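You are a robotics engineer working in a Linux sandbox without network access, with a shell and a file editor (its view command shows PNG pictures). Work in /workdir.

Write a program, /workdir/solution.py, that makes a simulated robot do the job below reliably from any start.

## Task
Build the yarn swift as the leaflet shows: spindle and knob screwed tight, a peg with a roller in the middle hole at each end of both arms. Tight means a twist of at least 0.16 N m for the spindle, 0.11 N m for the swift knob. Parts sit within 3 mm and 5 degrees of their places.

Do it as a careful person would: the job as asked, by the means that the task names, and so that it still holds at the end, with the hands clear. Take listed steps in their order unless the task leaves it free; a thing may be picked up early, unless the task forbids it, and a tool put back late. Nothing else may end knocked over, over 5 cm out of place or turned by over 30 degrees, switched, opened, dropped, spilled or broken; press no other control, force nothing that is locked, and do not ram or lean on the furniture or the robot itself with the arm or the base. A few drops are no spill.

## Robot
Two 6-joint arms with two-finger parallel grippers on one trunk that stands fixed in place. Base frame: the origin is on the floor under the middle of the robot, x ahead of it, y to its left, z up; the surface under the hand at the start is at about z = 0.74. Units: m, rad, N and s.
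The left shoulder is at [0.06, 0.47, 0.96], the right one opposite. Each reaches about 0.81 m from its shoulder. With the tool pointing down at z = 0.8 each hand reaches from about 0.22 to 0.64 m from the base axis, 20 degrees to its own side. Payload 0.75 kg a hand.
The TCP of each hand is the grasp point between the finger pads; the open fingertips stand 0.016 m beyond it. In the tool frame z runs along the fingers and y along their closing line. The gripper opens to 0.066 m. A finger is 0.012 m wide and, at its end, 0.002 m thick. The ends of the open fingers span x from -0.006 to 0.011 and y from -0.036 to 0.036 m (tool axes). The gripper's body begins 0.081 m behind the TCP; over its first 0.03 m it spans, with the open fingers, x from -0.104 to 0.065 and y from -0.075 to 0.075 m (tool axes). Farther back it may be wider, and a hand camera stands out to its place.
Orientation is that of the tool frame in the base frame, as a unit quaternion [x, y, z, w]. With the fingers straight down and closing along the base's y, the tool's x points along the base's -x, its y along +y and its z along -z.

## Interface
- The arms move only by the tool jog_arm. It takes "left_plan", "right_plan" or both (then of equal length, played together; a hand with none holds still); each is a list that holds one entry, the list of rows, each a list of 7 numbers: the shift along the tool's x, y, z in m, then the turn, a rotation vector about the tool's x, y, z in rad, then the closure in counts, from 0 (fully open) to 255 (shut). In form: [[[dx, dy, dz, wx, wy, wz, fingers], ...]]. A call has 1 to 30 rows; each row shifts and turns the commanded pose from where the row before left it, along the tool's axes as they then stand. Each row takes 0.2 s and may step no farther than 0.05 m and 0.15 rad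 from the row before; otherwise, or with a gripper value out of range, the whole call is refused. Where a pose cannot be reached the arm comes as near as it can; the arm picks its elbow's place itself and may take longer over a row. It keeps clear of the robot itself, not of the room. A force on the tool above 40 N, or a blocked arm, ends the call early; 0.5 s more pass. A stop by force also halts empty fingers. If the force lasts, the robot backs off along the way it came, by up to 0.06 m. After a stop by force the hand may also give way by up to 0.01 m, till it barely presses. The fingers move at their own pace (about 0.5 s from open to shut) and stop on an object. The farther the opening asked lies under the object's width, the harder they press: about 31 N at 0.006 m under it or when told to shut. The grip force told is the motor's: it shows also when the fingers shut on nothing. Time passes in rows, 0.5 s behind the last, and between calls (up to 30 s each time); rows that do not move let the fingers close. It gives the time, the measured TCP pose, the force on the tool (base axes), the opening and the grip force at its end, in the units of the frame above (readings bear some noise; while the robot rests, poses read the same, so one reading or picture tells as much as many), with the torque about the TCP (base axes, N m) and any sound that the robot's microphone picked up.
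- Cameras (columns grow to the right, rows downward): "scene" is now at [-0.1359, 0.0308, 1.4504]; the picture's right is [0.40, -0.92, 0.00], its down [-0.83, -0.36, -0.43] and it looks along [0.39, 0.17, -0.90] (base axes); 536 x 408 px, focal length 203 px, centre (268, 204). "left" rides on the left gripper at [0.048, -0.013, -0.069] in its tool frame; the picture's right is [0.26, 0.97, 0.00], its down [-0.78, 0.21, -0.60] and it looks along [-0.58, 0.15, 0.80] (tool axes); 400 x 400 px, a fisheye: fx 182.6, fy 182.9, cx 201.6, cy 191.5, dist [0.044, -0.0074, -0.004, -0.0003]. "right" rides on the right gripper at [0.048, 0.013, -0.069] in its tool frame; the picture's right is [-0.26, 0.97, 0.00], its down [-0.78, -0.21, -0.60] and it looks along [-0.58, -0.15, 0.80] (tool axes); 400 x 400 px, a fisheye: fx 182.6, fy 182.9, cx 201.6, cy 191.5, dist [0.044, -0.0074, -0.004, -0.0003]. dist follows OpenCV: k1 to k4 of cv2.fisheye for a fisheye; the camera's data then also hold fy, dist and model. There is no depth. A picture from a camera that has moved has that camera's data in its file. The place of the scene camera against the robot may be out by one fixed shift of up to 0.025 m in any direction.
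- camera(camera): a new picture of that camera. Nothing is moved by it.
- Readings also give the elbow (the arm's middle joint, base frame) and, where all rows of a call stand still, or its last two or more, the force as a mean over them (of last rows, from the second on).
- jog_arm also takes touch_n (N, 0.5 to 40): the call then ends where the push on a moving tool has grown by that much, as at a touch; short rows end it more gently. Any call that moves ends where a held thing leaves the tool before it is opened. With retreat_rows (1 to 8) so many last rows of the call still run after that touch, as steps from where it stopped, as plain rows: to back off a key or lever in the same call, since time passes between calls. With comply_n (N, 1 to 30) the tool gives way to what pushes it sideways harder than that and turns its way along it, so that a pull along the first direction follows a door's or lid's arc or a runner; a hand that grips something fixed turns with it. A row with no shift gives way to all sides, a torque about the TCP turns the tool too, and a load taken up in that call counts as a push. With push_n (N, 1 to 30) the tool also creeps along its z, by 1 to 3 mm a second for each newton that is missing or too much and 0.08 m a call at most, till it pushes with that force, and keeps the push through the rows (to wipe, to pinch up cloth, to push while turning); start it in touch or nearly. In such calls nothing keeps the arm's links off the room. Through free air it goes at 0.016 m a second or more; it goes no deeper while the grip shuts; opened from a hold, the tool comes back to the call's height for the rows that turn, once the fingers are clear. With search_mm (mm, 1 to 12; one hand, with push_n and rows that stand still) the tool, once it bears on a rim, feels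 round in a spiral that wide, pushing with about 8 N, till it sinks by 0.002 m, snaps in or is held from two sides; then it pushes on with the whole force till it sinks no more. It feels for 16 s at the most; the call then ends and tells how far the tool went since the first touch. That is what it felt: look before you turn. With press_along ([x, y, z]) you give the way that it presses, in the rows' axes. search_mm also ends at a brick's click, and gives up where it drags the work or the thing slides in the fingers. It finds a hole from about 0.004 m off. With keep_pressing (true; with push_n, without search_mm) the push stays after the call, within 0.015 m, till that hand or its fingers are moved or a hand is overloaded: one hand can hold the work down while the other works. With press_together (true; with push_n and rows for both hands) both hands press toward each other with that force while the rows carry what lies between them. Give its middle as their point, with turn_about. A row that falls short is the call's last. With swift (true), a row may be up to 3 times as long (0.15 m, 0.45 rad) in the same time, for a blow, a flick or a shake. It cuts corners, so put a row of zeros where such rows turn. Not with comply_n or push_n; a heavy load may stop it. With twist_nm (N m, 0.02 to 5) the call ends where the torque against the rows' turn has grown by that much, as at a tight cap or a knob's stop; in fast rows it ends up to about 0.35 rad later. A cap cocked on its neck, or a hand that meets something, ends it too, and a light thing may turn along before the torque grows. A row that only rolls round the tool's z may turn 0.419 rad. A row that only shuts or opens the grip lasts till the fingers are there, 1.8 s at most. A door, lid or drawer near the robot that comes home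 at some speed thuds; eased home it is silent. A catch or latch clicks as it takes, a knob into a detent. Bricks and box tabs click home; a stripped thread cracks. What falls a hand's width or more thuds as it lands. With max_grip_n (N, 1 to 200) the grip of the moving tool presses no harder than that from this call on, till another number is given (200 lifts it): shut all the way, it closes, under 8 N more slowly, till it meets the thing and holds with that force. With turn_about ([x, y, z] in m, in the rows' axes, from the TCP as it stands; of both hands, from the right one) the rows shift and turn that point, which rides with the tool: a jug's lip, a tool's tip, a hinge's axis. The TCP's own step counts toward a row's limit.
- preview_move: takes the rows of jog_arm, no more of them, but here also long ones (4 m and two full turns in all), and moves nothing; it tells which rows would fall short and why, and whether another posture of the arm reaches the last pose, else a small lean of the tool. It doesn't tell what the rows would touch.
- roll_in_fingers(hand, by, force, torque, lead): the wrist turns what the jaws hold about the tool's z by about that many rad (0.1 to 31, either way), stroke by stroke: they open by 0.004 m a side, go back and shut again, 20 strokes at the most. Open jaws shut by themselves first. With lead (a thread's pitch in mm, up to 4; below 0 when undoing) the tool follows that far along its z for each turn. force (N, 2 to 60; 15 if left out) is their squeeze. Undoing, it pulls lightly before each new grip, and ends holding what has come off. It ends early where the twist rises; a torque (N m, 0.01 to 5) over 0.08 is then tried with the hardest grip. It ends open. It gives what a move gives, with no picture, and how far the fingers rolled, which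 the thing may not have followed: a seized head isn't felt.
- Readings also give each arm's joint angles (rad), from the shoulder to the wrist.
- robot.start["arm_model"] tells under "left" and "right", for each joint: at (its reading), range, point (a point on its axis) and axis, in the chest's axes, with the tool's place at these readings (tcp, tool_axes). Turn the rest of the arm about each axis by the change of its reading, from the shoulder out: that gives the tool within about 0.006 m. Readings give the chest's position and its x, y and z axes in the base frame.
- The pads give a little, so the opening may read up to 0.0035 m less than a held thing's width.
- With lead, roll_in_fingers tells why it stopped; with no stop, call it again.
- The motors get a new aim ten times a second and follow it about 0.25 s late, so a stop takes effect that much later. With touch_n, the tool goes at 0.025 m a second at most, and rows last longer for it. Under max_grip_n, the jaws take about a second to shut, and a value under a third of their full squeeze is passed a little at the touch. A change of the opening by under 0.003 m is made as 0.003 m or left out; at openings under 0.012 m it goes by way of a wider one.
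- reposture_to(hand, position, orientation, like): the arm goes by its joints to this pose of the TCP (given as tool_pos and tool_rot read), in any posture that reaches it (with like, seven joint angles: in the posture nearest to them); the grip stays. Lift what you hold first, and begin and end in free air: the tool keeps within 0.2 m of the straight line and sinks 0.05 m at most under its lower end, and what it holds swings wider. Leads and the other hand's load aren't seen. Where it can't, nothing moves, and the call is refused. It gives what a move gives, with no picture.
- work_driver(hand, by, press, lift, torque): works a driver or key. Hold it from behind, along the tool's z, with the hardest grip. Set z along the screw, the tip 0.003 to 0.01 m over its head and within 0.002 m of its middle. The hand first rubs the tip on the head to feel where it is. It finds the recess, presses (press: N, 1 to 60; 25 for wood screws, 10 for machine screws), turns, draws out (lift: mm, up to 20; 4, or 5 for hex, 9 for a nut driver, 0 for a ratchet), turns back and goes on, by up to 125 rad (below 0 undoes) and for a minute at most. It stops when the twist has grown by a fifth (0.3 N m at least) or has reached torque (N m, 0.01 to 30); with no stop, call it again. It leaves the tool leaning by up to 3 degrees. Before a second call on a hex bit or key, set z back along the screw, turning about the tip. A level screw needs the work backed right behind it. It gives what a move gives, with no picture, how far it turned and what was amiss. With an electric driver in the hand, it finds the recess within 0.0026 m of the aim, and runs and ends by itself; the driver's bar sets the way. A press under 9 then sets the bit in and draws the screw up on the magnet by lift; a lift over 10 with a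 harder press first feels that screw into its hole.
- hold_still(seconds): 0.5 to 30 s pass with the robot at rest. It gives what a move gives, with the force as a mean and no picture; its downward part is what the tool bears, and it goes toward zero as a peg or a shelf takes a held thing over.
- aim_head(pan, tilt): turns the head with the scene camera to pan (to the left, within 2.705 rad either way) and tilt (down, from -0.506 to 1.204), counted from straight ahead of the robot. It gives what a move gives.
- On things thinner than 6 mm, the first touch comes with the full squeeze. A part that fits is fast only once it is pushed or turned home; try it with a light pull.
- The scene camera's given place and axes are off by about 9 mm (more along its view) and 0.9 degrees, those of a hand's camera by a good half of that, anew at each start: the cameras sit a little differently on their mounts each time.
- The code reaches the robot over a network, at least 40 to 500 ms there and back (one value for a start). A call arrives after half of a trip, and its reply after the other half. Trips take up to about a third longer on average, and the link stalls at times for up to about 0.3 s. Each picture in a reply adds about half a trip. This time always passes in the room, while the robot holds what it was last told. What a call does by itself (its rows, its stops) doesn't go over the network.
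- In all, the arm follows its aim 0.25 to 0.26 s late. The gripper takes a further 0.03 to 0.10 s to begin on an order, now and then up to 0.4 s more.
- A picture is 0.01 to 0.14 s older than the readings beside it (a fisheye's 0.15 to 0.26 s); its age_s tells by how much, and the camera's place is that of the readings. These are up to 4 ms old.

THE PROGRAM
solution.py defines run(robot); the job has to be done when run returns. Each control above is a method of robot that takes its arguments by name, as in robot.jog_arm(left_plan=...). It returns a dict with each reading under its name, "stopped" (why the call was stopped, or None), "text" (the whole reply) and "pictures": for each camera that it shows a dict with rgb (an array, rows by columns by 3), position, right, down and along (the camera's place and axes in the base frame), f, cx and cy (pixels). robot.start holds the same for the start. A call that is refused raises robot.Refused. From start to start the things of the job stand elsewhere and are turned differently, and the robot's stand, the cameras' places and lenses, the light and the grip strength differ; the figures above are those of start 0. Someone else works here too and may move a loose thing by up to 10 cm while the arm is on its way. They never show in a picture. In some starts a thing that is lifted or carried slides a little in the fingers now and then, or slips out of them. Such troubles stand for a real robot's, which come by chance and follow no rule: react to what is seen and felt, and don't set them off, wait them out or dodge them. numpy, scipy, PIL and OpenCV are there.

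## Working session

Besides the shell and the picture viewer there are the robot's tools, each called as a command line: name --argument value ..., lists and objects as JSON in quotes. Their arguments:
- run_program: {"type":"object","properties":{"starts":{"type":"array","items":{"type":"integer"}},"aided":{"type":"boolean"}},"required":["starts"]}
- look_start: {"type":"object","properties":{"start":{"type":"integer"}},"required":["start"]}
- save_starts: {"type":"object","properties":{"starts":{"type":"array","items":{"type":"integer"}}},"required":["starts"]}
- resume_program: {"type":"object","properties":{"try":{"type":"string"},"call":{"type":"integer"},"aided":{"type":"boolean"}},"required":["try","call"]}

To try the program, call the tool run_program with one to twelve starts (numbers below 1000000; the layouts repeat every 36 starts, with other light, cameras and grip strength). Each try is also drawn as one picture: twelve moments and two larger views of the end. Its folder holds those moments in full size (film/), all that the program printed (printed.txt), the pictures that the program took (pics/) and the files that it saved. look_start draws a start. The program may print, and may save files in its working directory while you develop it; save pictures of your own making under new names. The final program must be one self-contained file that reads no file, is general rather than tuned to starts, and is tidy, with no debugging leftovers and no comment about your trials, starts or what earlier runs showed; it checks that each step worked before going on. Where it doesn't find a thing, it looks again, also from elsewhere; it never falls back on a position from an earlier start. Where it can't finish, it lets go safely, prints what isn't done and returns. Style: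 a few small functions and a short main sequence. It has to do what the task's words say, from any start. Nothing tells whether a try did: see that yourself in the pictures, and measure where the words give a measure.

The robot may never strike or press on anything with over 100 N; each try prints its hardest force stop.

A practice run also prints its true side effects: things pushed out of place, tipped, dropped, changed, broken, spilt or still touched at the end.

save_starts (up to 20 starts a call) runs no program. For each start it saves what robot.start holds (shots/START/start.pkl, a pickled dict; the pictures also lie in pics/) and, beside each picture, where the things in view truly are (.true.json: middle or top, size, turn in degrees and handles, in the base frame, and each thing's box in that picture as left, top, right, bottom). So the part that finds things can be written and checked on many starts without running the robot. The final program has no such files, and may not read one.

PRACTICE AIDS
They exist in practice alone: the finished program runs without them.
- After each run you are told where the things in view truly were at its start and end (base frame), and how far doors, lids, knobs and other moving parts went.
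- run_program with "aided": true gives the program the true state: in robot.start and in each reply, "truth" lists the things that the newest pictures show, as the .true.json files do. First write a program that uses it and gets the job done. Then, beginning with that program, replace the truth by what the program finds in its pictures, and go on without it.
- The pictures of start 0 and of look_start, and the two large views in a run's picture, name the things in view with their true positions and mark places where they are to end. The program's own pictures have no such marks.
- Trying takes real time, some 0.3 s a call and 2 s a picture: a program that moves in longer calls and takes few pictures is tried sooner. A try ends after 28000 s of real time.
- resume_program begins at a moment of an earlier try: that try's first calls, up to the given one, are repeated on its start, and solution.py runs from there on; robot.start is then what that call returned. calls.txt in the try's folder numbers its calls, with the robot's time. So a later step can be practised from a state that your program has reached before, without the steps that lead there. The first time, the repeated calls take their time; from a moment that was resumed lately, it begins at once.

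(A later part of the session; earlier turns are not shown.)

```bash
cd /workdir && cat src/a_geometry.py src/b_parts.py src/e_arm.py
```

```text
"""Builds the yarn swift of the leaflet.

The hand cameras find the parts by colour and then follow them by their outlines.
One Kalman filter holds the places of all parts together with the errors of the
arms and of the camera mounts, so every move is aimed by what was last seen.
"""
import itertools

import cv2
import numpy as np
from scipy.spatial import ConvexHull
from scipy.spatial.transform import Rotation

MM, DEG = 1e-3, np.pi / 180
TABLE = 0.74
X, Y, Z = np.eye(3)
norm, inv = np.linalg.norm, np.linalg.inv


class Trouble(Exception):
    """A step did not work as planned."""


# ---------------------------------------------------------------- geometry

def rot(vector):
    """The rotation matrix for a rotation vector; like its neighbours it also takes stacks."""
    return Rotation.from_rotvec(np.reshape(vector, (-1, 3))).as_matrix().reshape(*np.shape(vector), 3)


def frame(point=(0, 0, 0), R=np.eye(3)):
    T = np.zeros((*np.broadcast_shapes(np.shape(point)[:-1], R.shape[:-2]), 4, 4))
    T[..., :3, :3], T[..., :3, 3], T[..., 3, 3] = R, point, 1
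    return T


def turned(axis, angle):
    return frame(R=rot(np.multiply.outer(angle, axis)))


def apply(T, points):
    return points @ T[..., :3, :3].swapaxes(-1, -2) + (T[..., None, :3, 3] if T.ndim > 2 else T[:3, 3])


def unit(v):
    return v / (norm(v, axis=-1, keepdims=True) + 1e-12)


def raised(T, height):
    return frame(np.multiply.outer(height, Z)) @ T


def nudge(T, step):
    """Shifts T by step[:3] and turns it about its own origin by step[3:]."""
    return frame(T[..., :3, 3] + step[..., :3], rot(step[..., 3:]) @ T[..., :3, :3])


def gap(A, B):
    """The step that nudges A onto B."""
    return np.r_[B[:3, 3] - A[:3, 3], Rotation.from_matrix(B[:3, :3] @ A[:3, :3].T).as_rotvec()]


def between(A, B, pace):
    """Poses from just after A to B, at most pace (and three times as many rad) apart."""
    step = gap(A, B)
    count = int(max(norm(step[:3]), norm(step[3:]) / 3) / pace) + 1
    return nudge(A, np.outer(np.arange(1, count + 1) / count, step))


def about(point, R=np.eye(3)):
    """Turns a step about this point, in the axes R, into a step about the origin."""
    x, y, z = point
    M = np.zeros((6, 6))
    M[:3, :3] = M[3:, 3:] = R
    M[:3, 3:] = np.array([[0, -z, y], [z, 0, -x], [-y, x, 0]]) @ R
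    return M


def spread(x, y, z, rx, ry, rz):
    """Standard deviations of a pose, given in mm and degrees."""
    return np.array([x * MM, y * MM, z * MM, rx * DEG, ry * DEG, rz * DEG])


def heading(v):
    return np.arctan2(v[1], v[0])


def wrap(angle, period=2 * np.pi):
    return (angle + period / 2) % period - period / 2


def turn_onto(a, b):
    """The shortest rotation that takes the direction a to b."""
    axis = np.cross(a, b)
    return rot(unit(axis) * np.arctan2(norm(axis), a @ b))


# ---------------------------------------------------------------- shapes, in mm

# Red, green and blue of a top face over those of the table; then the shade of a side face.
COLOURS = dict(
    walnut=(.80, .57, .44, .45), pale=(1.53, 1.14, .76, .53), red=(1.3, .66, .47, .48),
    black=(.55, .48, .44, .42), white=(1.72, 1.5, 1.35, .48), green=(.65, .97, .55, .46),
    yellow=(1.72, 1.37, .44, .57), brass=(1.3, .95, .4, .55), steel=(1.15, 1., .92, .7),
    peg=(1.5, 1.1, .72, .72), rack=(1.19, .79, .48, .55), finger=(.3, .27, .25, .9))


class Solid:
    """A convex body with its faces and with sample points along its edges."""

    def __init__(self, corners, colour, shade=1.0, step=1.5):
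        self.corners = corners = np.array(corners, float) * MM
        self.colour = np.array(COLOURS[colour]) * [shade, shade, shade, 1]
        self.shiny = colour == "steel"
        hull = ConvexHull(corners)
        self.planes = np.unique(hull.equations.round(7), axis=0)
        normals, edges, long = hull.equations[:, :3], [], []
        for i, k in np.ndindex(hull.neighbors.shape):
            j = hull.neighbors[i, k]
            a, b = corners[np.delete(hull.simplices[i], k)]
            length = norm(b - a)
            if j > i and normals[i] @ normals[j] < .9995 and length > .3 * MM:
                n = int(np.ceil(length / (step * MM)))
                edges += [(a + (b - a) * (m + .5) / n, (b - a) / n, normals[i], normals[j]) for m in range(n)]
                long += [length > 90 * MM] * n
        self.edges, self.long = np.array(edges), np.array(long)


def box(xs, ys, zs, colour, **more):
    return Solid(list(itertools.product(xs, ys, zs)), colour, **more)


def circles(profile, x=0):
    angles = np.arange(32) * np.pi / 16
    return [(x + d / 2 * np.cos(a), d / 2 * np.sin(a), z) for d, z in profile for a in angles]


def lathe(profile, colour, **more):
    """A round body from (diameter, height) pairs."""
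    return Solid(circles(profile), colour, **more)


def rod(diameter, low, high, colour, **more):
    return lathe([(diameter, low), (diameter, high)], colour, **more)


class Bore(Solid):
    """A dark upright hole."""

    def __init__(self, diameter, low, high, colour, x=0):
        super().__init__(circles([(diameter, low), (diameter, high)], x), colour, shade=.33)
        self.radius, self.ends = diameter / 2 * MM, np.array([(x, 0, low), (x, 0, high)]) * MM
        rim = self.edges[:, 0, 2] / MM > high - .01
        self.edges, self.long = self.edges[rim], self.long[rim]
        self.edges[:, 2], self.edges[:, 3] = Z, -Z


def bar(length, colour, notch_up, peg_holes=()):
    def level(z):
        return z if notch_up else 20 - z

    end = length / 2
    cheek = [(14.3, 10), (14.3, 18.5), (15.8, 20), (end, 20), (end, 10)]
    return [box((-end, end), (-14, 14), (level(0), 10), colour),
            *[Solid([(side * x, y, level(z)) for x, z in cheek for y in (-14, 14)], colour) for side in (-1, 1)],
            Bore(10.8, 1, 9, colour) if notch_up else Bore(12.8, 11, 20, colour),
            *[Bore(10.4, 5, 19, colour, side * x) for x in peg_holes for side in (-1, 1)]]


def fingers(opening):
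    """The two fingers in the tool frame."""
    shape = [(-1.4, 0, 16.9), (8.5, 0, 16.9), (-1.4, 1.6, 16.9), (8.5, 1.6, 16.9),
             (-29.4, 7.8, -60), (23.5, 7.8, -60), (-29.4, 20, -60), (23.5, 36, -60)]
    return [Solid([(x, side * (opening / MM / 2 + y), z) for x, y, z in shape], "finger") for side in (-1, 1)]


def knuckles(opening):
    """The bulges at the fingers' roots, which also hide part of the picture."""
    shape = [(x, y, z) for x, z in ((13, -16), (33, -45), (33, -75), (0, -75)) for y in (5, 45)]
    return [Solid([(x, side * (opening / MM / 2 + y), z) for x, y, z in shape], "finger", step=99) for side in (-1, 1)]


BASE, FOOT, SPINDLE, SLEEVE, THRUST = "swift base", "cross foot", "spindle", "riser sleeve", "thrust washer"
PALE, RED, WASHER, KNOB = "pale arm", "red arm", "top washer", "swift knob"
PEG, ROLLER, RACK = "wooden peg", "yarn roller", "peg block"
BARS = (BASE, FOOT, PALE, RED)
RACK_HOLES = (-45, 0, 45, 90, -90)  # the last one is the spindle's
SHAPES = {
    BASE: bar(260, "walnut", True),
    FOOT: bar(260, "walnut", False),
    PALE: bar(390, "pale", True, (120, 150, 180)),
    RED: bar(390, "red", False, (120, 150, 180)),
    SPINDLE: [rod(28, 18, 34, "brass"), lathe([(6, 3), (7.6, 4), (7.6, 18)], "steel"), rod(10, 34, 89.3, "steel"),
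              lathe([(7.6, 89.3), (7.6, 103), (5.6, 104)], "steel")],
    SLEEVE: [rod(26, 0, 20, "black"), Bore(12.8, 1, 20, "black")],
    THRUST: [rod(44, 0, 8, "white"), Bore(11, 1, 7, "white")],
    WASHER: [rod(26, 0, 8, "green"), Bore(12.8, 1, 8, "green")],
    KNOB: [lathe([(34, 0), (34, 15), (24, 20)], "walnut", shade=1.1)],
    PEG: [lathe([(7.5, 0), (9.9, 1.5), (9.9, 83.5), (7.5, 85)], "peg")],
    ROLLER: [lathe([(21, 45), (32, 48), (32, 50)], "yellow"), rod(21, 5, 45, "yellow"),
             lathe([(32, 0), (32, 2), (21, 5)], "yellow"), Bore(11, 1, 49, "yellow")],
    RACK: [box((-110, 110), (-30, 30), (0, 22), "rack")],
}


class Body:
    """Solids that move as one."""

    def __init__(self, solids, pose=None):
        self.solids = solids
        corners = np.vstack([solid.corners for solid in solids])
        self.low, self.high = corners.min(0), corners.max(0)
        self.bounds = np.c_[np.vstack([np.eye(3), -np.eye(3)]), np.r_[-self.high, self.low]]
        if pose is not None:
            self.pose = pose


PLATE = Body([box((-240, 183), (-600, 600), (770, 832), "black", step=999)], np.eye(4))
MOUNTS = Body([box((-100, 170), (y - 110, y + 110), (832, 1050), "black", step=999) for y in (-470, 470)], np.eye(4))


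# ---------------------------------------------------------------- the arms

LOWEST = np.array([-3.0, -1.78, .36, -1.9, .12, -2.95])
HIGHEST = np.array([3.0, 1.20, 2.75, 1.9, 2.15, 2.95])
LAG = np.array([4.5, 0, 7, 3, 3, 5]) * 1e-3  # rad by which friction keeps each joint short of its aim
LIFT_LAG = np.array([0, .024, 0, 0, 0, 0])  # and so much more for each metre of reach
RUN_UP = np.array([24, 40, 30, 24, 26, 32]) * 1e-3  # rad that bring each joint to a steady slide
STIFFNESS = np.array([170, 200, 220, 30, 80, 30])  # N m / rad
WOBBLE = spread(1.2, 1.2, .8, .25, .25, .6)  # the part of the tool's error that changes from pose to pose
WIDE, EMPTY = .066, .004


def shoulder(side):
    return np.array([.06, .47 * side, .96])


def forward(side, joints):
    """The tool's pose, and its step for a turn of each joint."""
    links = ((0, 0, 0), (.0595, 0, .3), (0, 0, .3), (0, 0, 0), (0, 0, 0), (0, 0, .1998))
    T, axes, pivots = frame(shoulder(side)), [], []
    for angle, axis, link in zip(np.moveaxis(joints, -1, 0), (-side * Z, Y, Y, -side * Z, Y, -side * Z), links):
        T = T @ turned(axis, angle)
        axes.append(T[..., :3, :3] @ axis)
        pivots.append(T[..., :3, 3])
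        T = T @ frame(link)
    return T, np.moveaxis(np.concatenate([np.cross(axes, T[..., :3, 3] - np.array(pivots)), axes], -1), 0, -1)


def backward(side, T):
    """The joint angles for a pose of the tool, whether or not the joints go so far."""
    x, y, z = np.moveaxis(T[..., :3, 3] - .1998 * T[..., :3, 2] - shoulder(side), -1, 0)
    upper, crook = np.hypot(.0595, .3), np.arctan2(.0595, .3)
    bend = np.arccos(np.clip((x * x + y * y + z * z - upper ** 2 - .09) / (.6 * upper), -1, 1))
    swing = np.arctan2(y, x)
    lean = np.arctan2(np.hypot(x, y), z) - np.arctan2(.3 * np.sin(bend), upper + .3 * np.cos(bend))
    M = np.moveaxis(turned(Y, -lean - bend) @ turned(Z, -swing) @ T, (-2, -1), (0, 1))
    return np.stack([-side * swing, lean - crook, bend + crook, -side * np.arctan2(M[1, 2], M[0, 2]),
                     np.arccos(np.clip(M[2, 2], -1, 1)), -side * np.arctan2(M[2, 1], -M[2, 0])], -1)


def leeway(joints):
    """How far the nearest joint is from its limit."""
    return np.minimum(joints - LOWEST, HIGHEST - joints).min(-1)


class Arm(Node):
    """One arm with its camera. Its pose is the true one: the reading plus the estimated errors.

    These are the wobble (6), the joints' offsets (6) and sag (3), and the shoulder's shift (3).
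    """

    def __init__(self, world, robot, name):
        super().__init__(world, None, np.zeros(18), np.r_[WOBBLE, .02, .015, .015, .05, .03, .03, [.02] * 3, [.005] * 3])
        self.robot, self.name, self.side = robot, name, 1 if name == "left" else -1
        self.take_in(robot.start)
        self.aim, self.closure, self.push, self.looked_at = self.reading, 0, 0, self.joints
        self.aim_known, self.sag, self.lead = False, np.array([0, -.007, -.011, 0, 0, 0]), np.zeros(6)
        picture = robot.start["pictures"][name]
        axes = Rotation.from_matrix(np.array([picture[key] for key in ("right", "down", "along")]).T).as_matrix()
        mount = inv(self.reading) @ frame(picture["position"], axes)
        self.camera = Node(world, self, mount, spread(4, 4, 5, .3, .3, .3))
        self.table_colour = np.array([130., 148, 162])
        world.arms.append(self)

    def errors(self, joints):
        steps = forward(self.side, joints)[1]
        same = np.broadcast_to(np.eye(6), steps.shape)
        return np.concatenate([same, steps, (steps * steps[..., 2:3, :])[..., [1, 2, 4]], same[..., :3]], -1)

    @property
    def load(self):
        return next((part for part in self.world.parts if part.parent is self), None)

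    @property
    def pose(self):
        return nudge(self.reading, self.effect @ self.local)

    def corrected(self, local, step):
        return local + step

    def lever(self):
        lever = np.zeros((6, len(self.world.cov)))
        lever[:, self.block] = about(self.pose[:3, 3]) @ self.effect
        return lever

    def pose_at(self, joints):
        return nudge(forward(self.side, joints)[0], self.errors(joints) @ self.local)

    def joints_for(self, pose):
        """The joint readings at which the tool truly has this pose."""
        joints = backward(self.side, pose)
        for _ in range(2):
            joints = backward(self.side, nudge(pose, -self.errors(joints) @ self.local))
        return joints

    def take_in(self, reply):
        turn = Rotation.from_quat(reply[self.name + "_tool_rot"]).as_matrix()
        self.reading = frame(reply[self.name + "_tool_pos"], turn)
        self.joints = backward(self.side, self.reading)
        self.effect = self.errors(self.joints)
        self.opening = reply[self.name + "_grip_width"]
        self.force, self.twist = np.array(reply[self.name + "_contact_force"]), reply[self.name + "_ft_torque"][2]
        return reply

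    def call(self, control, **how):
        """Uses one of the robot's own routines, which leave it aiming about where it is."""
        reply = self.take_in(getattr(self.robot, control)(hand=self.name, **how))
        self.aim, self.aim_known = self.reading, False
        return reply

    def send(self, aims):
        """Commands these poses, a row each, and keeps track of where the robot is aiming."""
        for first in range(0, len(aims), 30):
            poses = [self.aim, *aims[first:first + 30]]
            rows = [[*gap(np.eye(4), inv(a) @ b).tolist(), self.closure] for a, b in zip(poses, poses[1:])]
            reply = self.take_in(self.robot.jog_arm(**{self.name + "_plan": [rows]}))
            self.aim = poses[-1]
            if reply["stopped"]:
                self.aim, self.aim_known = self.reading, False
                raise Trouble(reply["stopped"])
            if self.load and self.opening < EMPTY:
                raise Trouble(f"the {self.load.kind} has slipped out")

    def regain_aim(self):
        """Tells the robot, in free air, to aim just where it is thought to."""
        if not self.aim_known:
            joints = self.joints.clip(LOWEST + .1, HIGHEST - .1)
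            pose = forward(self.side, joints)[0]
            self.call("reposture_to", position=pose[:3, 3].tolist(), like=np.insert(joints, 2, 0).tolist(),
                      orientation=Rotation.from_matrix(pose[:3, :3]).as_quat().tolist())
            self.aim, self.aim_known = pose, True

    def run(self, way, push=0., trust=0.):
        """Goes through these joint angles, aiming off by what sag, friction and a downward push will take.

        Trust is the share of the remaining miss that is put down to sag.
        """
        aims, levers = [self.aim], -forward(self.side, way)[1][:, 2]
        for row, (last, joints, lever) in enumerate(zip([self.joints, *way], way, levers), 1):
            bent = lever * np.interp(row, (0, 3 if push else 1), (self.push, push)) / STIFFNESS
            self.lead = np.clip(self.lead + 2 * (joints - last), -LAG - 2 * LIFT_LAG * lever, LAG)
            self.lead[1] *= push <= 0
            aim = np.clip(joints + self.sag + self.lead + bent, LOWEST, HIGHEST)
            aims += list(between(aims[-1], forward(self.side, aim)[0], .048))
        self.push = push
        self.send(aims[1:])
        self.sag += trust * np.clip(way[-1] - self.joints, -.02, .02)

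    def line(self, pose, pace=.02, trust=0.):
        """Moves straight to a pose, by at most pace a row."""
        self.run(self.joints_for(between(self.pose, pose, pace)), trust=trust)

    def approach(self, pose, trust):
        """Comes down on a pose in free air, always in the same way, and learns from what is amiss."""
        joints, above = self.joints_for(raised(pose, [0, .005]))
        run_up = RUN_UP * np.where([0, 0, 1, 0, 1, 0], np.sign(above - joints), [1, -1, 0, -1, 0, 1])
        self.run(joints + np.outer([1, 1, .8, .6, .45, .3, .15, 0], run_up), trust=trust)
        say('approach', mm(gap(pose, self.pose)))  #dev

    def grip(self, opening):
        before, self.closure = self.closure, int(np.clip(round(255 * (1 - opening / WIDE)), 0, 255))
        if self.closure != before:
            self.send([self.aim])

    def steady_twist(self):
        return np.mean([self.twist] + [self.robot.hold_still(seconds=.5)[self.name + "_ft_torque"][2] for _ in range(3)])

    def picture(self):
        """Takes a picture and scales its colours to those of the table."""
        kept = np.exp(-.02 - norm(self.joints - self.looked_at) / .8)
        wobble, cov = slice(self.block.start, self.block.start + 6), self.world.cov
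        self.local, self.looked_at = self.local * np.r_[[kept] * 6, [1] * 12], self.joints
        cov[wobble] *= kept
        cov[:, wobble] *= kept
        cov[wobble, wobble] += np.diag((1 - kept ** 2) * WOBBLE ** 2 + spread(0, 0, 0, .1, .1, .4) ** 2)
        hand = Fixture(self, fingers(self.opening) + knuckles(self.opening))
        view = View(self.robot.camera(camera=self.name)["pictures"][self.name], self.camera, [PLATE, hand])
        pixels = np.mgrid[10:400:12, 10:300:12].reshape(2, -1).T
        x, y, _ = view.on_plane(pixels, TABLE).T
        bare = view.inside(pixels) & (.2 < x) & (x < .65) & (-.35 < y) & (y < .85)
        colours = view.sample(pixels[None])[0]
        bare &= cast(view, pixels, view.screens + self.world.known())[1] < 0
        bare &= resemblance(colours, self.table_colour, .08, 1.5) > .5
        if bare.sum() > 20:
            self.table_colour = np.median(colours[bare], 0)
        view.image /= self.table_colour.astype(np.float32)
        return view

    def find_camera(self):
        """Finds how the camera sits on the hand from the outlines of the fingers."""
        for opening in (WIDE, .04, .02):
            self.grip(opening)
            view = self.picture()
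            view.screens = [Fixture(self, knuckles(self.opening) + [box((-60, 20), (-99, 99), (-70, -42), "finger", step=999)])]
            self.world.fit(view, [Fixture(self, fingers(self.opening))], needed=.25)
        self.grip(WIDE)
```

```bash
cd /workdir && cat src/f_plan.py src/g_find.py
```

```text
# ---------------------------------------------------------------- room to move

CELL, CORNER, GRID = 2 * MM, np.array([-.1, -.9]), (1050, 550)
DOWN = turned(Y, np.pi)


def cells(points):
    return ((points[..., :2] - CORNER) / CELL).round().astype(int).clip(0, np.array(GRID[::-1]) - 1)


def disc(radius):
    return cv2.getStructuringElement(cv2.MORPH_ELLIPSE, (2 * round(radius / CELL) + 1,) * 2)


def heights_of(bodies):
    """A map of how high these bodies stand."""
    heights = np.full(GRID, TABLE, np.float32)
    solids = [apply(body.pose, solid.corners) for body in bodies for solid in body.solids]
    for corners in sorted(solids, key=lambda corners: corners[:, 2].max()):
        cv2.fillConvexPoly(heights, cv2.convexHull(cells(corners).astype(np.int32)), corners[:, 2].max())
    return heights


class Relief:
    """The heights of all that stands in the way of a hand."""

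    def __init__(self, world, but=(), more=()):
        self.widened = {0: np.maximum(world.backdrop, heights_of([PLATE, MOUNTS, *world.known(but), *more]))}

    def room(self, points, margin):
        """How far the lowest of these points is above all that stands within the margin."""
        if margin not in self.widened:
            self.widened[margin] = cv2.dilate(self.widened[0], disc(margin))
        column, row = np.moveaxis(cells(points), -1, 0)
        return (points[..., 2] - self.widened[margin][row, column]).min(-1)

    def bare_under(self, body, poses, margin):
        """Whether the table is free under a body in each of these poses."""
        points = apply(poses, lattice(body.low, body.high, .02))
        return self.room(points * (1, 1, 0) + (TABLE + MM) * Z, margin) > 0


def lattice(low, high, spacing):
    counts = np.ceil(np.subtract(high, low) / spacing).astype(int) + 1
    return np.array(list(itertools.product(*map(np.linspace, low, high, counts))))


def finger_points(opening):
    ends = np.array([solid.corners for solid in fingers(opening)]).reshape(2, 2, 2, 2, 3)
    along, across = np.array([0, .06, .13, .2, .3, .42, .55, .7, .85, 1, 1.15]), np.linspace(0, 1, 5)
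    return np.einsum("ai,bj,faybk->fyijk", [1 - along, along], [1 - across, across], ends).reshape(-1, 3)


HOUSING = np.vstack([lattice((-104, -75, -81), (65, 75, -81), 22), lattice((-104, -75, -150), (65, 75, -115), 45),
                     lattice((35, -28, -66), (62, 28, -66), 28), lattice((-45, -45, -240), (45, 45, -190), 45)]) * MM


def travel(arm, goal):
    """Takes the hand up, over all that is in the way, and down to a pose."""
    load, start = arm.load, arm.pose
    relief, points = Relief(arm.world, but=[load]), np.vstack([HOUSING, finger_points(arm.opening)[::4]])
    if load:
        points = np.vstack([points, apply(load.local, lattice(load.low, load.high, .03))])
    for level, bow in itertools.product(np.arange(.78, 1.1, .02), (0, -.06, .06, -.12)):
        tops = [raised(pose, max(0, level - pose[2, 3])) for pose in (start, goal)]
        first, last = arm.joints_for(np.array(tops)).clip(LOWEST, HIGHEST)
        middle = backward(arm.side, frame(bow * X) @ forward(arm.side, (first + last) / 2)[0])
        share = np.linspace(0, 1, int(max(abs(last - first).max() / .12, norm(gap(*tops)[:3]) / .03)) + 2)[:, None]
        across = (first + share * (last - first) + share * (1 - share) * (4 * middle - 2 * (first + last))).clip(LOWEST, HIGHEST)
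        if relief.room(apply(arm.pose_at(across), points), .02).min() > .018:
            up, down = between(start, tops[0], .025), between(tops[1], goal, .025)
            return arm.run(np.vstack([arm.joints_for(up), across[1:], arm.joints_for(down)]).clip(LOWEST, HIGHEST))
    raise Trouble("no free way for the hand")


# ---------------------------------------------------------------- choosing grasps

# Where the pads take a part (along its length, and height), how far the fingertips go beyond, and its width there.
HOLDS = {kind: np.array(hold) * MM for kind, hold in {
    **dict.fromkeys(BARS, (33, 10, 5, 28)), SPINDLE: (0, 26, 6, 28), SLEEVE: (0, 10, 6, 26), THRUST: (0, 5, 4, 44),
    WASHER: (0, 5, 4, 26), KNOB: (0, 9, 6, 34), PEG: (0, 58, 7, 10), ROLLER: (0, 49, 9, 32)}.items()}
TIP = np.array([3.5, 0, 16.9]) * MM
PITCHES = np.array([0, *[sign * angle for angle in (10, 20, 28, 35, 45, 55, 65, 78, 90, 102, 115, 125, 135, 150, 165)
                         for sign in (1, -1)], 180]) * DEG
NEVER = 1e3


def twins(part, pose):
    """The poses in which the part looks and fits the same."""
    if part.kind in BARS:
        return pose @ turned(Z, [0, np.pi])
    level = np.arctan2(pose[2, 1], pose[2, 0]) if abs(pose[2, 2]) < .7 else 0
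    poses = pose @ turned(Z, level + np.arange(24) * 15 * DEG)
    return poses if part.kind in (SPINDLE, KNOB) else np.vstack([poses, poses @ raised(DOWN, part.high[2])])


def tool_on(part, poses, pitch):
    """The tool's poses for holding a part, drawn back so that the fingertips clear the table."""
    along, height, bite, width = HOLDS[part.kind]
    tools = poses @ frame((along, 0, height)) @ turned(Y, pitch) @ DOWN @ frame(bite * Z - TIP)
    tips = np.vstack([solid.corners[:4] for solid in fingers(width + 10 * MM)])
    low = (TABLE + MM - apply(tools, tips)[..., 2].min(-1)) / np.maximum(-tools[..., 2, 2], .1)
    return tools @ frame(np.multiply.outer(low.clip(0, bite), -Z))


def strain(arm, tools, opening, relief):
    """How awkward these poses of the tool are: tilted, near a joint's limit or close to things."""
    cost, some = np.full(tools.shape[:-2], NEVER), tools[..., 2, 2] < -.3
    some[some] = leeway(backward(arm.side, tools[some])) > -.1
    if some.any():
        joints = arm.joints_for(tools[some])
        lifted = arm.joints_for(raised(tools[some], .09))
        free = np.min([leeway(joints), (joints[:, 2] - LOWEST[2]) / 2.5, (lifted[:, 2] - LOWEST[2]) / 2 + .04], 0)
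        cost[some] = (2 * np.arccos(-tools[some, 2, 2].clip(-1, 1)) ** 2 + .03 * joints[:, 5] ** 2
                      + np.interp(free, (.02, .07, .3), (5, 1, 0), left=NEVER))
    tips = finger_points(opening)
    for points, beside, below, price in ((tips, 0, -3, NEVER), (HOUSING, 4, 0, NEVER), (tips, 2, 0, 4), (HOUSING, 10, 4, 4),
                                         (tips, 6, 0, .6), (HOUSING, 20, 12, .6), (tips, 10, 0, .3)):
        some = cost < NEVER
        cost[some] += price * (relief.room(apply(tools[some], points), beside * MM) < below * MM)
    return cost


def holds(part, pose, relief):
    """The strain of holding a part in this pose, for each arm, pitch of the fingers and twin pose."""
    tools = tool_on(part, twins(part, pose), PITCHES[:, None])
    return np.array([strain(arm, tools, HOLDS[part.kind][3] + 14 * MM, relief) for arm in part.world.arms])


def resting(part, spot, yaw=0., lying=False):
    """The pose of a part that stands or lies on the table with its middle over this spot."""
    pose = turned(Z, yaw) @ turned(Y, (98 if part.kind == SPINDLE else 90) * DEG * lying)
    corners = apply(pose, np.vstack([solid.corners for solid in part.solids]))
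    return frame([*(spot[:2] - apply(pose, (part.low + part.high) / 2)[:2]), TABLE - corners[:, 2].min()]) @ pose


def free_places(part, relief, middle, count, yaw=0., lying=False):
    """Poses of a part on bare table, well apart, near this middle and if possible with room around."""
    spots = lattice((.24, -.45), (.58, .85), .012)
    poses = frame(np.c_[spots, np.zeros(len(spots))]) @ resting(part, np.zeros(2), yaw, lying)
    cost, found = norm((spots - middle[:2]) * [.6, 1], axis=1), []
    for margin, price in ((.01, NEVER), (.02, .06), (.035, .04)):
        cost[cost < NEVER] += price * ~relief.bare_under(part, poses[cost < NEVER], margin)
    while len(found) < count and cost.min() < NEVER:
        found.append(poses[cost.argmin()])
        cost[norm(spots - spots[cost.argmin()], axis=1) < .06] = NEVER
    return found


def stopovers(part, relief):
    """Poses on the table in which a part could be set down and taken anew."""
    stands = part.kind not in (SPINDLE, PEG)
    lies = part.kind not in BARS and (part.pose[2, 2] < .7 or not stands)
    stops = []
    for middle in np.array([(.32, 0), (.36, .45), (.36, -.25)]):
        stops += free_places(part, relief, middle, stands * (4 if middle[1] else 7))
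        for yaw in np.arange(8 if lies or part.kind in BARS else 0) * np.pi / 4:
            stops += free_places(part, relief, middle, 2, yaw, lies)
    return stops


def route(part, goal):
    """The easiest way to bring a part to a goal, if need be setting it down to change hand or grasp.

    Gives the strain and the first leg: the arm, the tool's pose on the part and where to set it down (None: the goal).
    """
    relief = Relief(part.world, but=[part])
    first, last = holds(part, part.pose, relief), holds(part, goal, relief).min(2)
    stops = [None] + (stopovers(part, relief) if (first.min(2) + last).min() > 2 else [])
    ends = [last] + [holds(part, stop, relief).min(2) + .7 for stop in stops[1:]]
    ends = np.array(ends)
    onward = np.r_[0, [NEVER] * (len(ends) - 1)]
    for _ in range(2):
        onward = np.minimum(onward, ((ends[:, None] + ends).min((2, 3)) + onward).min(1))
    total = first + (ends + onward[:, None, None])[..., None]
    stop, arm, pitch, twin = np.unravel_index(total.argmin(), total.shape)
    grasp = inv(part.pose) @ tool_on(part, twins(part, part.pose)[twin], PITCHES[pitch])
    say('route', part.kind, total.min(), 'stop', stop, part.world.arms[arm].name, 'pitch', PITCHES[pitch] / DEG)  #dev
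    return total.min(), part.world.arms[arm], grasp, stops[stop]


# ---------------------------------------------------------------- finding parts

STRIDE = 3 * MM  # of the maps in which parts are sought


def unexplained(view, bodies):
    """A mask of the pixels that show neither the robot nor one of these bodies."""
    pixels = np.mgrid[:400:2, :400:2].T.reshape(-1, 2) + .5
    clear = view.inside(pixels) & (cast(view, pixels, view.screens + bodies)[1] < 0)
    return cv2.resize(clear.reshape(200, 200).astype(np.float32), (400, 400))


def footprints(part, pose):
    """Masks, seen from above, of a part's first solid, of all of it and of a band around it."""
    half = int(norm(part.high - part.low) / 2 / STRIDE) + 6
    masks = np.zeros((len(part.solids), 2 * half + 1, 2 * half + 1), np.float32)
    for mask, solid in zip(masks, part.solids):
        corners = (apply(pose, solid.corners)[:, :2] * .95 / STRIDE + half).round().astype(np.int32)
        cv2.fillConvexPoly(mask, cv2.convexHull(corners), 1)
    whole = masks.max(0)
    return masks[0], whole, cv2.dilate(whole, disc(5 * CELL)) - cv2.dilate(whole, disc(2 * CELL))


def sightings(view, part, clear):
    """Poses on the table, the likeliest first, where a patch of the part's colour has its size."""
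    colour, bare = part.solids[0].colour[:3], bareness(view.image)
    coloured = resemblance(view.image, colour, .07 + .25 * norm(unit(colour) - unit(np.ones(3))), .48)
    layers = np.dstack([coloured * clear, (1 - bare) * clear + .5 * (1 - clear), bare * clear + .5 * (1 - clear)])
    ground = view.camera.pose[:2, 3] + STRIDE * np.mgrid[-150:151, -150:151].T
    near = norm(ground - view.camera.pose[:2, 3], axis=2) < .3
    found = []
    for lying, yaws in postures(part):
        top = apply(resting(part, np.zeros(2), 0., lying), part.solids[0].corners)[:, 2].max() - lying * part.high[0]
        maps = view.sample(view.project(np.dstack([ground, np.full(near.shape, top)])), layers)
        for yaw in yaws:
            masks = footprints(part, resting(part, np.zeros(2), yaw, lying))
            if maps[..., 0].sum() < .5 * masks[0].sum():
                break
            score = near * np.prod([cv2.filter2D(maps[..., k], -1, mask / mask.sum()) for k, mask in enumerate(masks)], 0)
            for _ in range(2):
                spot = ground.reshape(-1, 2)[score.argmax()]
                found.append((score.max(), resting(part, spot, yaw, lying)))
                score[norm(ground - spot, axis=2) < .03] = 0
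    found.sort(key=lambda sighting: -sighting[0])
    DEV.scores = [round(float(s), 2) for s, _ in found[:3]]  #dev
    return [pose for score, pose in found[:3] if score > .22]


def postures(part):
    """The ways in which a part can rest: whether it lies on its side, and the headings that look different."""
    if part.kind in (*BARS, RACK):
        return [(False, np.arange(0, 180, 4) * DEG)]
    return [(False, [0.])] * (part.kind not in (SPINDLE, PEG)) + [(True, np.arange(0, 360, 15) * DEG)] * (part.kind == SPINDLE or part.handled)


def distinctness(view, part, others):
    """How far (0 to 1) the picture has the part's colours within its outline and bare table around it."""
    corners = view.project(apply(part.pose, lattice(part.low, part.high, .05))).round().astype(int)
    (left, top), (right, bottom) = (corners.min(0) - 8).clip(0, 390), (corners.max(0) + 8).clip(10, 400)
    pixels = np.mgrid[left:right, top:bottom].T
    _, owner, colour = cast(view, np.vstack(pixels), [part, *others, *view.screens])
    owner = np.where(view.inside(pixels), owner.reshape(pixels.shape[:2]), 99)
    seen, own = view.sample(pixels), (owner == 0).astype(np.uint8)
    core = cv2.distanceTransform(own, cv2.DIST_L2, 3).clip(1, 2) - 1
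    band = (cv2.distanceTransform(1 - own, cv2.DIST_L2, 3) < 6) & (owner != 0)
    open_ = band & (cv2.distanceTransform((owner < 0).astype(np.uint8), cv2.DIST_L2, 3) > 2)
    hidden = band & (owner > len(others)) & (part.kind not in (*BARS, RACK))
    alike = norm(unit(seen) - unit(colour.reshape(seen.shape)), axis=2) < .14
    within = (core * alike * (1 - resemblance(seen, np.full(3, .9), .04, .3))).sum() / (core.sum() + 1)
    around = ((bareness(seen) * open_).sum() + 20) / (open_.sum() + .5 * hidden.sum() + 20)
    DEV.shares = np.round([within, around], 2).tolist()  #dev
    return min(within, around)


def spot(view, part, needed):
    """Seeks a part in the picture, and takes its place from there if outline and colours fit."""
    world, rack = part.world, part.world.all(RACK)[0]
    others = [other for other in world.known(but=part.family()) if not other.missing]
    places = [(None, pose, ON_TABLE * 4 if pose[2, 2] > .7 else spread(4, 4, 4, 4, 4, 8))
              for pose in sightings(view, part, unexplained(view, others))]
    if part.kind in (PEG, SPINDLE) and rack.shown and not rack.missing:
        holes = [rack.pose @ frame((x * MM, 0, 4 * MM)) for x in RACK_HOLES]
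        places[:0] = [(rack, hole, spread(.2, .2, .2, .7, .7, 0)) for hole in holes
                      if all(norm(gap(hole, other.pose)[:3]) > .01 for other in others if other is not rack)]
    if part.handled and part.seat.parent:
        places.append((part.seat.parent, part.seat.pose, spread(.5, .5, 5, 3, 3, 3)))
    for parent, pose, doubt in places:
        memory = world.memory()
        part.put(parent, pose, doubt)
        if parent is None:
            part.tie_to(view.camera)
        DEV.shares = None  #dev
        fits = part in world.fit(view, [part], needed - .15 * (part.kind in (*BARS, RACK)))
        confirmed = fits and (parent or part.shown > 15 and distinctness(view, part, others) > needed)
        if fits: say('SPOT', part.kind, DEV.scores, part.shown, part.found, (part.centre / MM).round(), DEV.shares, confirmed)  #dev
        if confirmed:
            part.missing = False
            return True
        world.recall(memory)
    return False


LOOKALIKES = {KNOB: (*BARS, RACK), SPINDLE: (ROLLER, RACK), PEG: (RACK, PALE)}


def spot_missing(view, world, needed):
    """Seeks the missing parts, the large ones first, but none while a part that looks like it is missing."""
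    for part in sorted(world.parts, key=lambda part: -np.prod(part.high - part.low) * (part.kind not in LOOKALIKES)):
        if part.missing and not any(other.missing and other.kind in LOOKALIKES.get(part.kind, ()) for other in world.parts):
            spot(view, part, needed)


def tell_feet_apart(view, world):
    """Weighs which of the two dark bars has its notch up, and swaps their names if need be."""
    pair = world.all(BASE) + world.all(FOOT)
    for part, other in (pair, pair[::-1]):
        for sign, solids in ((1, part.solids), (-1, other.solids)):
            edges = outline(view, [Body(solids, part.pose)], world.known(but=[part]))
            edges = edges[abs(edges["local"][:, 0]) < .02]
            if len(edges) and part.found > .5 and not part.missing:
                part.votes += sign * edges["weight"] @ (match(view, edges, edges["pixel"], 1)[1] - .5)
    say('VOTES', [round(float(part.votes)) for part in pair])  #dev
    if pair[0].votes + pair[1].votes < 0 and not any(part.parent for part in pair):
        for part, kind in zip(pair, (FOOT, BASE)):
            part.kind, part.solids, part.votes = kind, SHAPES[kind], -part.votes


def map_table(view, world):
    """Notes where the table is bare; what else stands on it counts as high, and the wide leaflet as leaning back."""
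    ground = np.dstack([CORNER + CELL * np.mgrid[:GRID[1], :GRID[0]].T, np.full(GRID, TABLE)])
    near = norm(ground - view.camera.pose[:3, 3], axis=2) < .6
    world.bare += near * view.sample(view.project(ground), bareness(view.image) * unexplained(view, []))
    bare = cv2.morphologyEx((world.bare > .9).astype(np.uint8), cv2.MORPH_OPEN, disc(8 * MM))
    bare |= cv2.dilate((heights_of(world.known()) > TABLE + MM).astype(np.uint8), disc(8 * MM))
    bare = cv2.morphologyEx(bare, cv2.MORPH_CLOSE, disc(.02))
    rim = max(cv2.findContours(bare, cv2.RETR_EXTERNAL, cv2.CHAIN_APPROX_SIMPLE)[0], key=cv2.contourArea)
    table = cv2.fillConvexPoly(np.zeros_like(bare), cv2.convexHull(rim), 1)
    standing = cv2.morphologyEx(table & ~bare, cv2.MORPH_OPEN, disc(.02)) * (ground[..., 0] > .4)
    inward = cv2.distanceTransform(standing, cv2.DIST_L2, 5) * CELL
    leaflet = cv2.distanceTransform((inward < .07).astype(np.uint8), cv2.DIST_L2, 5) * CELL < .11
    heights = np.where(leaflet, (.02 + 2 * inward).clip(0, .3), .2) * standing
    world.backdrop = (TABLE + heights + 2 * MM * (1 - (table & bare))).astype(np.float32)
```

```bash
cd /workdir && cat src/h_skills.py
```

```text
# ---------------------------------------------------------------- looking around

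# Places of the hand (x, y and yaw in degrees) from which the cameras see all of the table.
POSTS = [(.34, .82, 0), (.48, .8, 90), (.5, .58, 90), (.58, .6, 0), (.33, .47, 0), (.48, .4, -90), (.55, .2, 0),
         (.43, .17, -90), (.32, .12, 0), (.32, -.05, 0), (.32, -.28, 0), (.45, -.33, 90), (.55, -.14, 0), (.42, -.12, 90)]


def facing(arm, point, yaw=0., tilt=0.):
    """A pose with the fingers down, tilted away from the shoulder."""
    away = heading(point - shoulder(arm.side))
    return frame(point) @ turned(Z, away) @ turned(Y, -tilt * DEG) @ turned(Z, yaw * DEG - away) @ DOWN


def park(arm):
    rest = facing(arm, np.array([.38, .12 + .48 * arm.side, .97]))
    if norm(gap(arm.pose, rest)[:3]) > .05:
        travel(arm, rest)


def go(arm, pose):
    """Clears the other hand away and moves this one to a pose in free air."""
    park(next(other for other in arm.world.arms if other is not arm))
    travel(arm, pose)
    arm.regain_aim()


def look_from(world, x, y, yaw, needed=.7):
    """Seeks the missing parts from high over a place, or from as near to it as a hand comes."""
    arm = world.arms[int(y < 0)]
    away = np.array([max(x, .3), y, .96]) - shoulder(arm.side)
    go(arm, facing(arm, shoulder(arm.side) + unit(away) * min(norm(away), .58), yaw, 15 * (norm(away) > .54)))
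    arm.grip(WIDE)
    view = arm.picture()
    world.follow(view)
    spot_missing(view, world, needed)
    tell_feet_apart(view, world)
    return view


def find_missing(world):
    """Looks for missing parts where they last were, then all over the table, each round from other places."""
    for needed, shift in ((.7, (-.02, .03, 25)), (.62, (.03, -.04, -25)), (.55, (-.05, 0, 50))):
        last_seen = [(*part.centre[:2], yaw) for yaw in (0, 80) for part in world.known() if part.missing]
        for post in last_seen[:4] + POSTS[::-1]:
            missing = [part.kind for part in world.parts if part.missing]
            if not missing:
                return
            say('MISSING', missing)  #dev
            look_from(world, *np.add(post, shift), needed)
    raise Trouble(f"the {missing[0]} is not to be found")


# ---------------------------------------------------------------- handling a part

GRIPPED = spread(.8, .3, .6, .2, .5, .3)  # how far a part may shift as the fingers shut on it
IN_FINGERS = spread(.25, .03, .25, .05, .25, .05)  # and then between two looks
IN_SEAT = spread(.5, .5, 1.5, 1, 1, 1)
PLAY = {BASE: 1.5 * ON_TABLE, RACK: 2 * ON_TABLE, FOOT: spread(.1, .1, 0, 0, 0, .7),
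        PALE: spread(.1, .1, .1, 1, 1, 3), RED: spread(.1, .1, 0, .2, .2, .7)}
RETRIES = np.array([(0, 0), (1.5, 0), (-1.5, 0), (0, 1.5), (0, -1.5)]) * MM  # shifts across the tool


class Seat:
    """Where a part belongs on another one, or on the table; entry is the height in mm at which they first meet."""

    def __init__(self, parent, local, entry=0.):
        self.parent, self.local, self.entry = parent, local, entry * MM

    pose = Node.pose

    def over(self, pose, height):
        """A pose drawn back along the seat's axis."""
        return frame(height * (self.pose[:3, 2] if self.parent else Z)) @ pose

    def miss(self, part):
        """The step from the nearest of the part's right poses to its actual one."""
        return min((gap(twin, part.pose) for twin in twins(part, self.pose)), key=norm)

    def has(self, part):
        miss = self.miss(part)
        near = norm(miss[:3]) < (2.8 if self.parent else 15) * MM and norm(miss[3:5]) < 4.5 * DEG
        return near and part.parent is self.parent and not part.missing

    def receive(self, arm, tool):
        """Lowers the held part until the tool has this pose, feeling around where it catches; tells if it is in."""
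        height, stirs = height_over(arm, tool), 0
        while height > 1.2 * MM:
            arm.line(self.over(tool, max(height - 9 * MM, -MM)), .003)
            before, height = height, height_over(arm, tool)
            say('sink', 0, height / MM, mm(gap(self.over(tool, height), arm.pose)), arm.force)  #dev
            while before - height < 3 * MM:
                if height < 2.5 * MM or not self.parent or arm.load.kind == ROLLER and height < self.entry - .022:
                    return True
                if stirs == (3 if arm.load.kind in BARS else 2):
                    return False
                stirs += 1
                stir(arm, self.over(tool, height), (1.3 + .7 * stirs) * MM)
                before, height = height, height_over(arm, tool)
                say('sink', stirs, height / MM, mm(gap(self.over(tool, height), arm.pose)), arm.force)  #dev
        arm.run(arm.joints_for(np.array([tool] * 3)), 4 if self.parent and arm.load.kind != ROLLER else 1)
        return True

    def expect(self, part):
        """Notes where a part should come to rest once it is let go."""
        pose = part.pose @ raised(DOWN, part.high[2]) if part.pose[2, 2] < -.7 else part.pose
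        if self.parent:
            upright = turn_onto(pose[:3, 2], self.pose[:3, 2]) @ pose[:3, :3]
            part.put(self.parent, frame(self.pose[:3, 3], upright), IN_SEAT)
        elif pose[2, 2] < .7:
            part.put(None, resting(part, part.centre, heading(pose[:3, 2]), True), spread(5, 5, .3, .5, .5, 5), part.centre)
        else:
            part.put(None, resting(part, part.centre, heading(pose[:3, 0])), ON_TABLE)


def height_over(arm, tool):
    return apply(arm.pose, TIP)[2] - apply(tool, TIP)[2]


def stir(arm, tool, radius):
    """Circles and twists about a pose while pushing down lightly."""
    turns = np.arange(1, 25) * np.pi / 4
    steps = np.c_[np.cos(turns), np.sin(turns), np.zeros((24, 3)), 8 * np.sin(turns * .6)]
    arm.run(arm.joints_for(nudge(tool, steps * radius * np.sin(turns / 6)[:, None])), 4)


def top_of(part):
    return max(apply(part.pose, solid.corners)[:, 2].max() for solid in part.solids)


def unsettle(part, scale=1.):
    """Allows for the shifts that a touch brings about in all that is joined to this part."""
    for member in part.lineage()[-1].family():
        if member.kind in PLAY:
            member.loosen(scale * PLAY[member.kind])


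def sees(arm, part, scale):
    """Looks whether a part is where it is thought to be; a larger shift is believed only if it fits clearly better."""
    world, view, held = arm.world, arm.picture(), part.parent is arm
    doubt = IN_FINGERS if held else IN_SEAT if part.parent or part.pose[2, 2] < .7 else ON_TABLE
    before, fits = world.memory(), []
    for scale, belief in zip((scale, 8, 25) if held else (scale, 4, 10), (1, .72, .65)):
        world.recall(before)
        part.loosen(scale * doubt, TIP if held else None)
        if fits and isinstance(part.parent, Part):
            unsettle(part)
        found = (part in world.follow(view)) * part.found
        fits.append((found * belief, world.memory()))
        if found > (.65 if held else .5):
            break
    merit, memory = max(fits, key=lambda fit: fit[0])
    if merit != fits[0][0] or merit < .35: say('NOT SEEN' if merit < .35 else 'SHIFTED', part.kind, part.shown, [round(float(f[0]), 2) for f in fits])  #dev
    world.recall(memory if merit > .35 else fits[0][1])
    return merit > .35


def lose(part):
    """Gives a part up for lost, and with it the block that it stood in."""
    root = part.lineage()[-1]
    for member in root.family() if root.kind == RACK else [part]:
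        member.missing = root.parent is None
    raise Trouble(f"the {part.kind} is not where it was thought to be")


def see(arm, part, scale):
    if not sees(arm, part, scale):
        lose(part)


def see_from_both_sides(arm, part):
    above = arm.pose
    for side in (1, -1):
        arm.line(above @ frame((.01, side * .045, 0)))
        sees(arm, part, 0)
    arm.line(above)


def reach_for(arm, part, grasp):
    """Brings the open fingers down around a part."""
    over = min(top_of(part) - apply(part.pose @ grasp, TIP)[2], .035) + .012
    go(arm, raised(part.pose @ grasp, over + .04))
    arm.grip(HOLDS[part.kind][3] + 16 * MM)
    see(arm, part, 0)
    for trust in (1, .5):
        arm.approach(raised(part.pose @ grasp, over), trust)
    see(arm, part, .3)
    part.handled = True
    for height in (.009, .004, 0):
        arm.line(raised(part.pose @ grasp, height), .005, .5 if height else 0)
        miss = apply(arm.pose, TIP) - apply(part.pose @ grasp, TIP)
        say('at grasp', miss / MM)  #dev
        if miss[2] > height + 5 * MM:
            raise Trouble(f"the fingers have met something beside the {part.kind}")


def squared(part, tool):
    """The pose of a part once the shutting pads have centred it and turned its long axis their way."""
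    along, height = HOLDS[part.kind][:2]
    across, axis = tool[:3, 1], part.pose[:3, 0 if along else 2]
    held = min(apply(part.pose, np.array([(along, 0, height), (-along, 0, height)])), key=lambda point: norm(point - tool[:3, 3]))
    turn = turn_onto(axis, unit(axis - axis @ across * across))
    return frame(held - (held - tool[:3, 3]) @ across * across, turn) @ frame(-held) @ part.pose


def take(arm, part, grasp):
    """Grips a part and lifts it clear."""
    reach_for(arm, part, grasp)
    arm.grip(0)
    say('GRIP', part.kind, arm.opening / MM)  #dev
    unsettle(part)
    if abs(arm.opening + 1.5 * MM - HOLDS[part.kind][3]) > 4 * MM:
        lose(part)
    part.put(arm, squared(part, arm.pose), GRIPPED, TIP)
    arm.line(raised(arm.pose, .035), .005)
    sees(arm, part, 0)


def line_up(arm, part, seat, twin, shift):
    """Holds the part just over its seat; gives the tool's pose with the part in place."""
    for attempt in range(7):
        if seat.parent and attempt > 1:
            unsettle(seat.parent, .25)
        (see if seat.parent else sees)(arm, part, 1)
        tool = seat.pose @ twin @ inv(part.local)
        aside = shift @ [np.cross(tool[:3, 1], -Z), tool[:3, 1]]
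        tool, miss = frame(aside) @ tool, apply(inv(seat.pose), (part.pose @ inv(twin))[:3, 3] - aside)
        say('LINE UP', miss / MM, gap(seat.pose, part.pose @ inv(twin))[3:] / DEG)  #dev
        if attempt > 1 and norm(miss[:2]) < (.5 + .12 * attempt) * MM or attempt and not seat.parent:
            break
        arm.approach(seat.over(tool, seat.entry + (.004 if attempt else .012)), 1 / min(attempt + 1, 3))
    return tool


def let_go(arm, part, seat):
    """Opens the fingers, draws the hand up and sees where the part has come to rest."""
    arm.line(arm.pose)
    seat.expect(part)
    unsettle(part)
    arm.grip(arm.opening + 14 * MM)
    arm.line(raised(arm.pose, .055), .01)
    see(arm, part, 0)


def put_down(arm, part, seat):
    """Takes the held part to its seat and lowers it, each time a little elsewhere until it goes in."""
    options = twins(part, seat.pose)
    tools = options @ inv(part.local)
    cost = strain(arm, tools, arm.opening + 12 * MM, Relief(arm.world, but=[part]))
    if cost.min() >= NEVER:
        raise Trouble(f"the {part.kind} cannot be put in place as it is held")
    twin = inv(seat.pose) @ options[cost.argmin()]
    go(arm, seat.over(tools[cost.argmin()], seat.entry + .035))
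    for shift in RETRIES:
        if part.kind == ROLLER and seat.parent:  # from straight above, it hides its peg
            sees(arm, part, 1)
            seat.parent.loosen(spread(0, 0, 0, .7, .7, 0))
            see_from_both_sides(arm, seat.parent)
        if seat.receive(arm, line_up(arm, part, seat, twin, shift)):
            let_go(arm, part, seat)
            say('PLACED', part.kind, mm(seat.miss(part)))  #dev
            return
        say('RETRY', part.kind)  #dev
        arm.line(seat.over(arm.pose, seat.entry + .025 - seat.miss(part)[2]), .005)
        part.loosen(GRIPPED * (1, 1, 1, 1, 6, 1), TIP)
        unsettle(seat.parent)
    raise Trouble(f"the {part.kind} does not go in")


def set_aside(arm):
    """Puts what a hand holds on the table, wherever that is easiest."""
    part, relief = arm.load, Relief(arm.world, but=[arm.load])
    put_down(arm, part, Seat(None, min(stopovers(part, relief), key=lambda stop: strain(
        arm, twins(part, stop) @ inv(part.local), arm.opening + 12 * MM, relief).min())))


def back_off(world):
    """After a mishap, lifts the hands clear and gives up for lost what they no longer hold."""
    for arm in world.arms:
        if arm.load:
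            arm.take_in(arm.robot.hold_still(seconds=1))
        if (part := arm.load) and arm.opening < EMPTY:
            part.put(None, resting(part, part.centre, heading(part.pose[:3, 0])), ON_TABLE)
            part.missing = True
        if not arm.load and arm.closure == 255:
            arm.grip(arm.opening + 12 * MM)
        if arm.pose[2, 3] < .94:
            arm.line(raised(arm.pose, .04), .01)
            arm.regain_aim()
    unsettle(world.all(BASE)[0])


def persist(world, attempt, times=8):
    """Repeats an attempt until it tells that its work is done, backing off after each mishap."""
    trouble = None
    for _ in range(times):
        try:
            if trouble:
                back_off(world)
            trouble = None
            if attempt():
                return
        except Trouble as mishap:
            trouble = mishap
            say('TROUBLE', trouble)  #dev
    raise trouble or Trouble("it did not come out right")


def bring(part, seat):
    """Gets a part to its seat, from wherever it is."""
    world, part.seat, goals = part.world, seat, []

    def attempt():
        if part.parent not in world.arms:
            find_missing(world)
            if seat.has(part):
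                return True
            cost, arm, grasp, stop = route(part, seat.pose)
            if cost >= NEVER:
                raise Trouble(f"no hand can get the {part.kind} to its place")
            goals[:] = [seat if stop is None else Seat(None, stop)] * 3
            take(arm, part, grasp)
        if goals:
            put_down(part.parent, part, goals.pop())
        else:
            set_aside(part.parent)
        return seat.has(part)

    persist(world, attempt, 12)
    checkpoint(world, 'done ' + part.kind)  #dev
```

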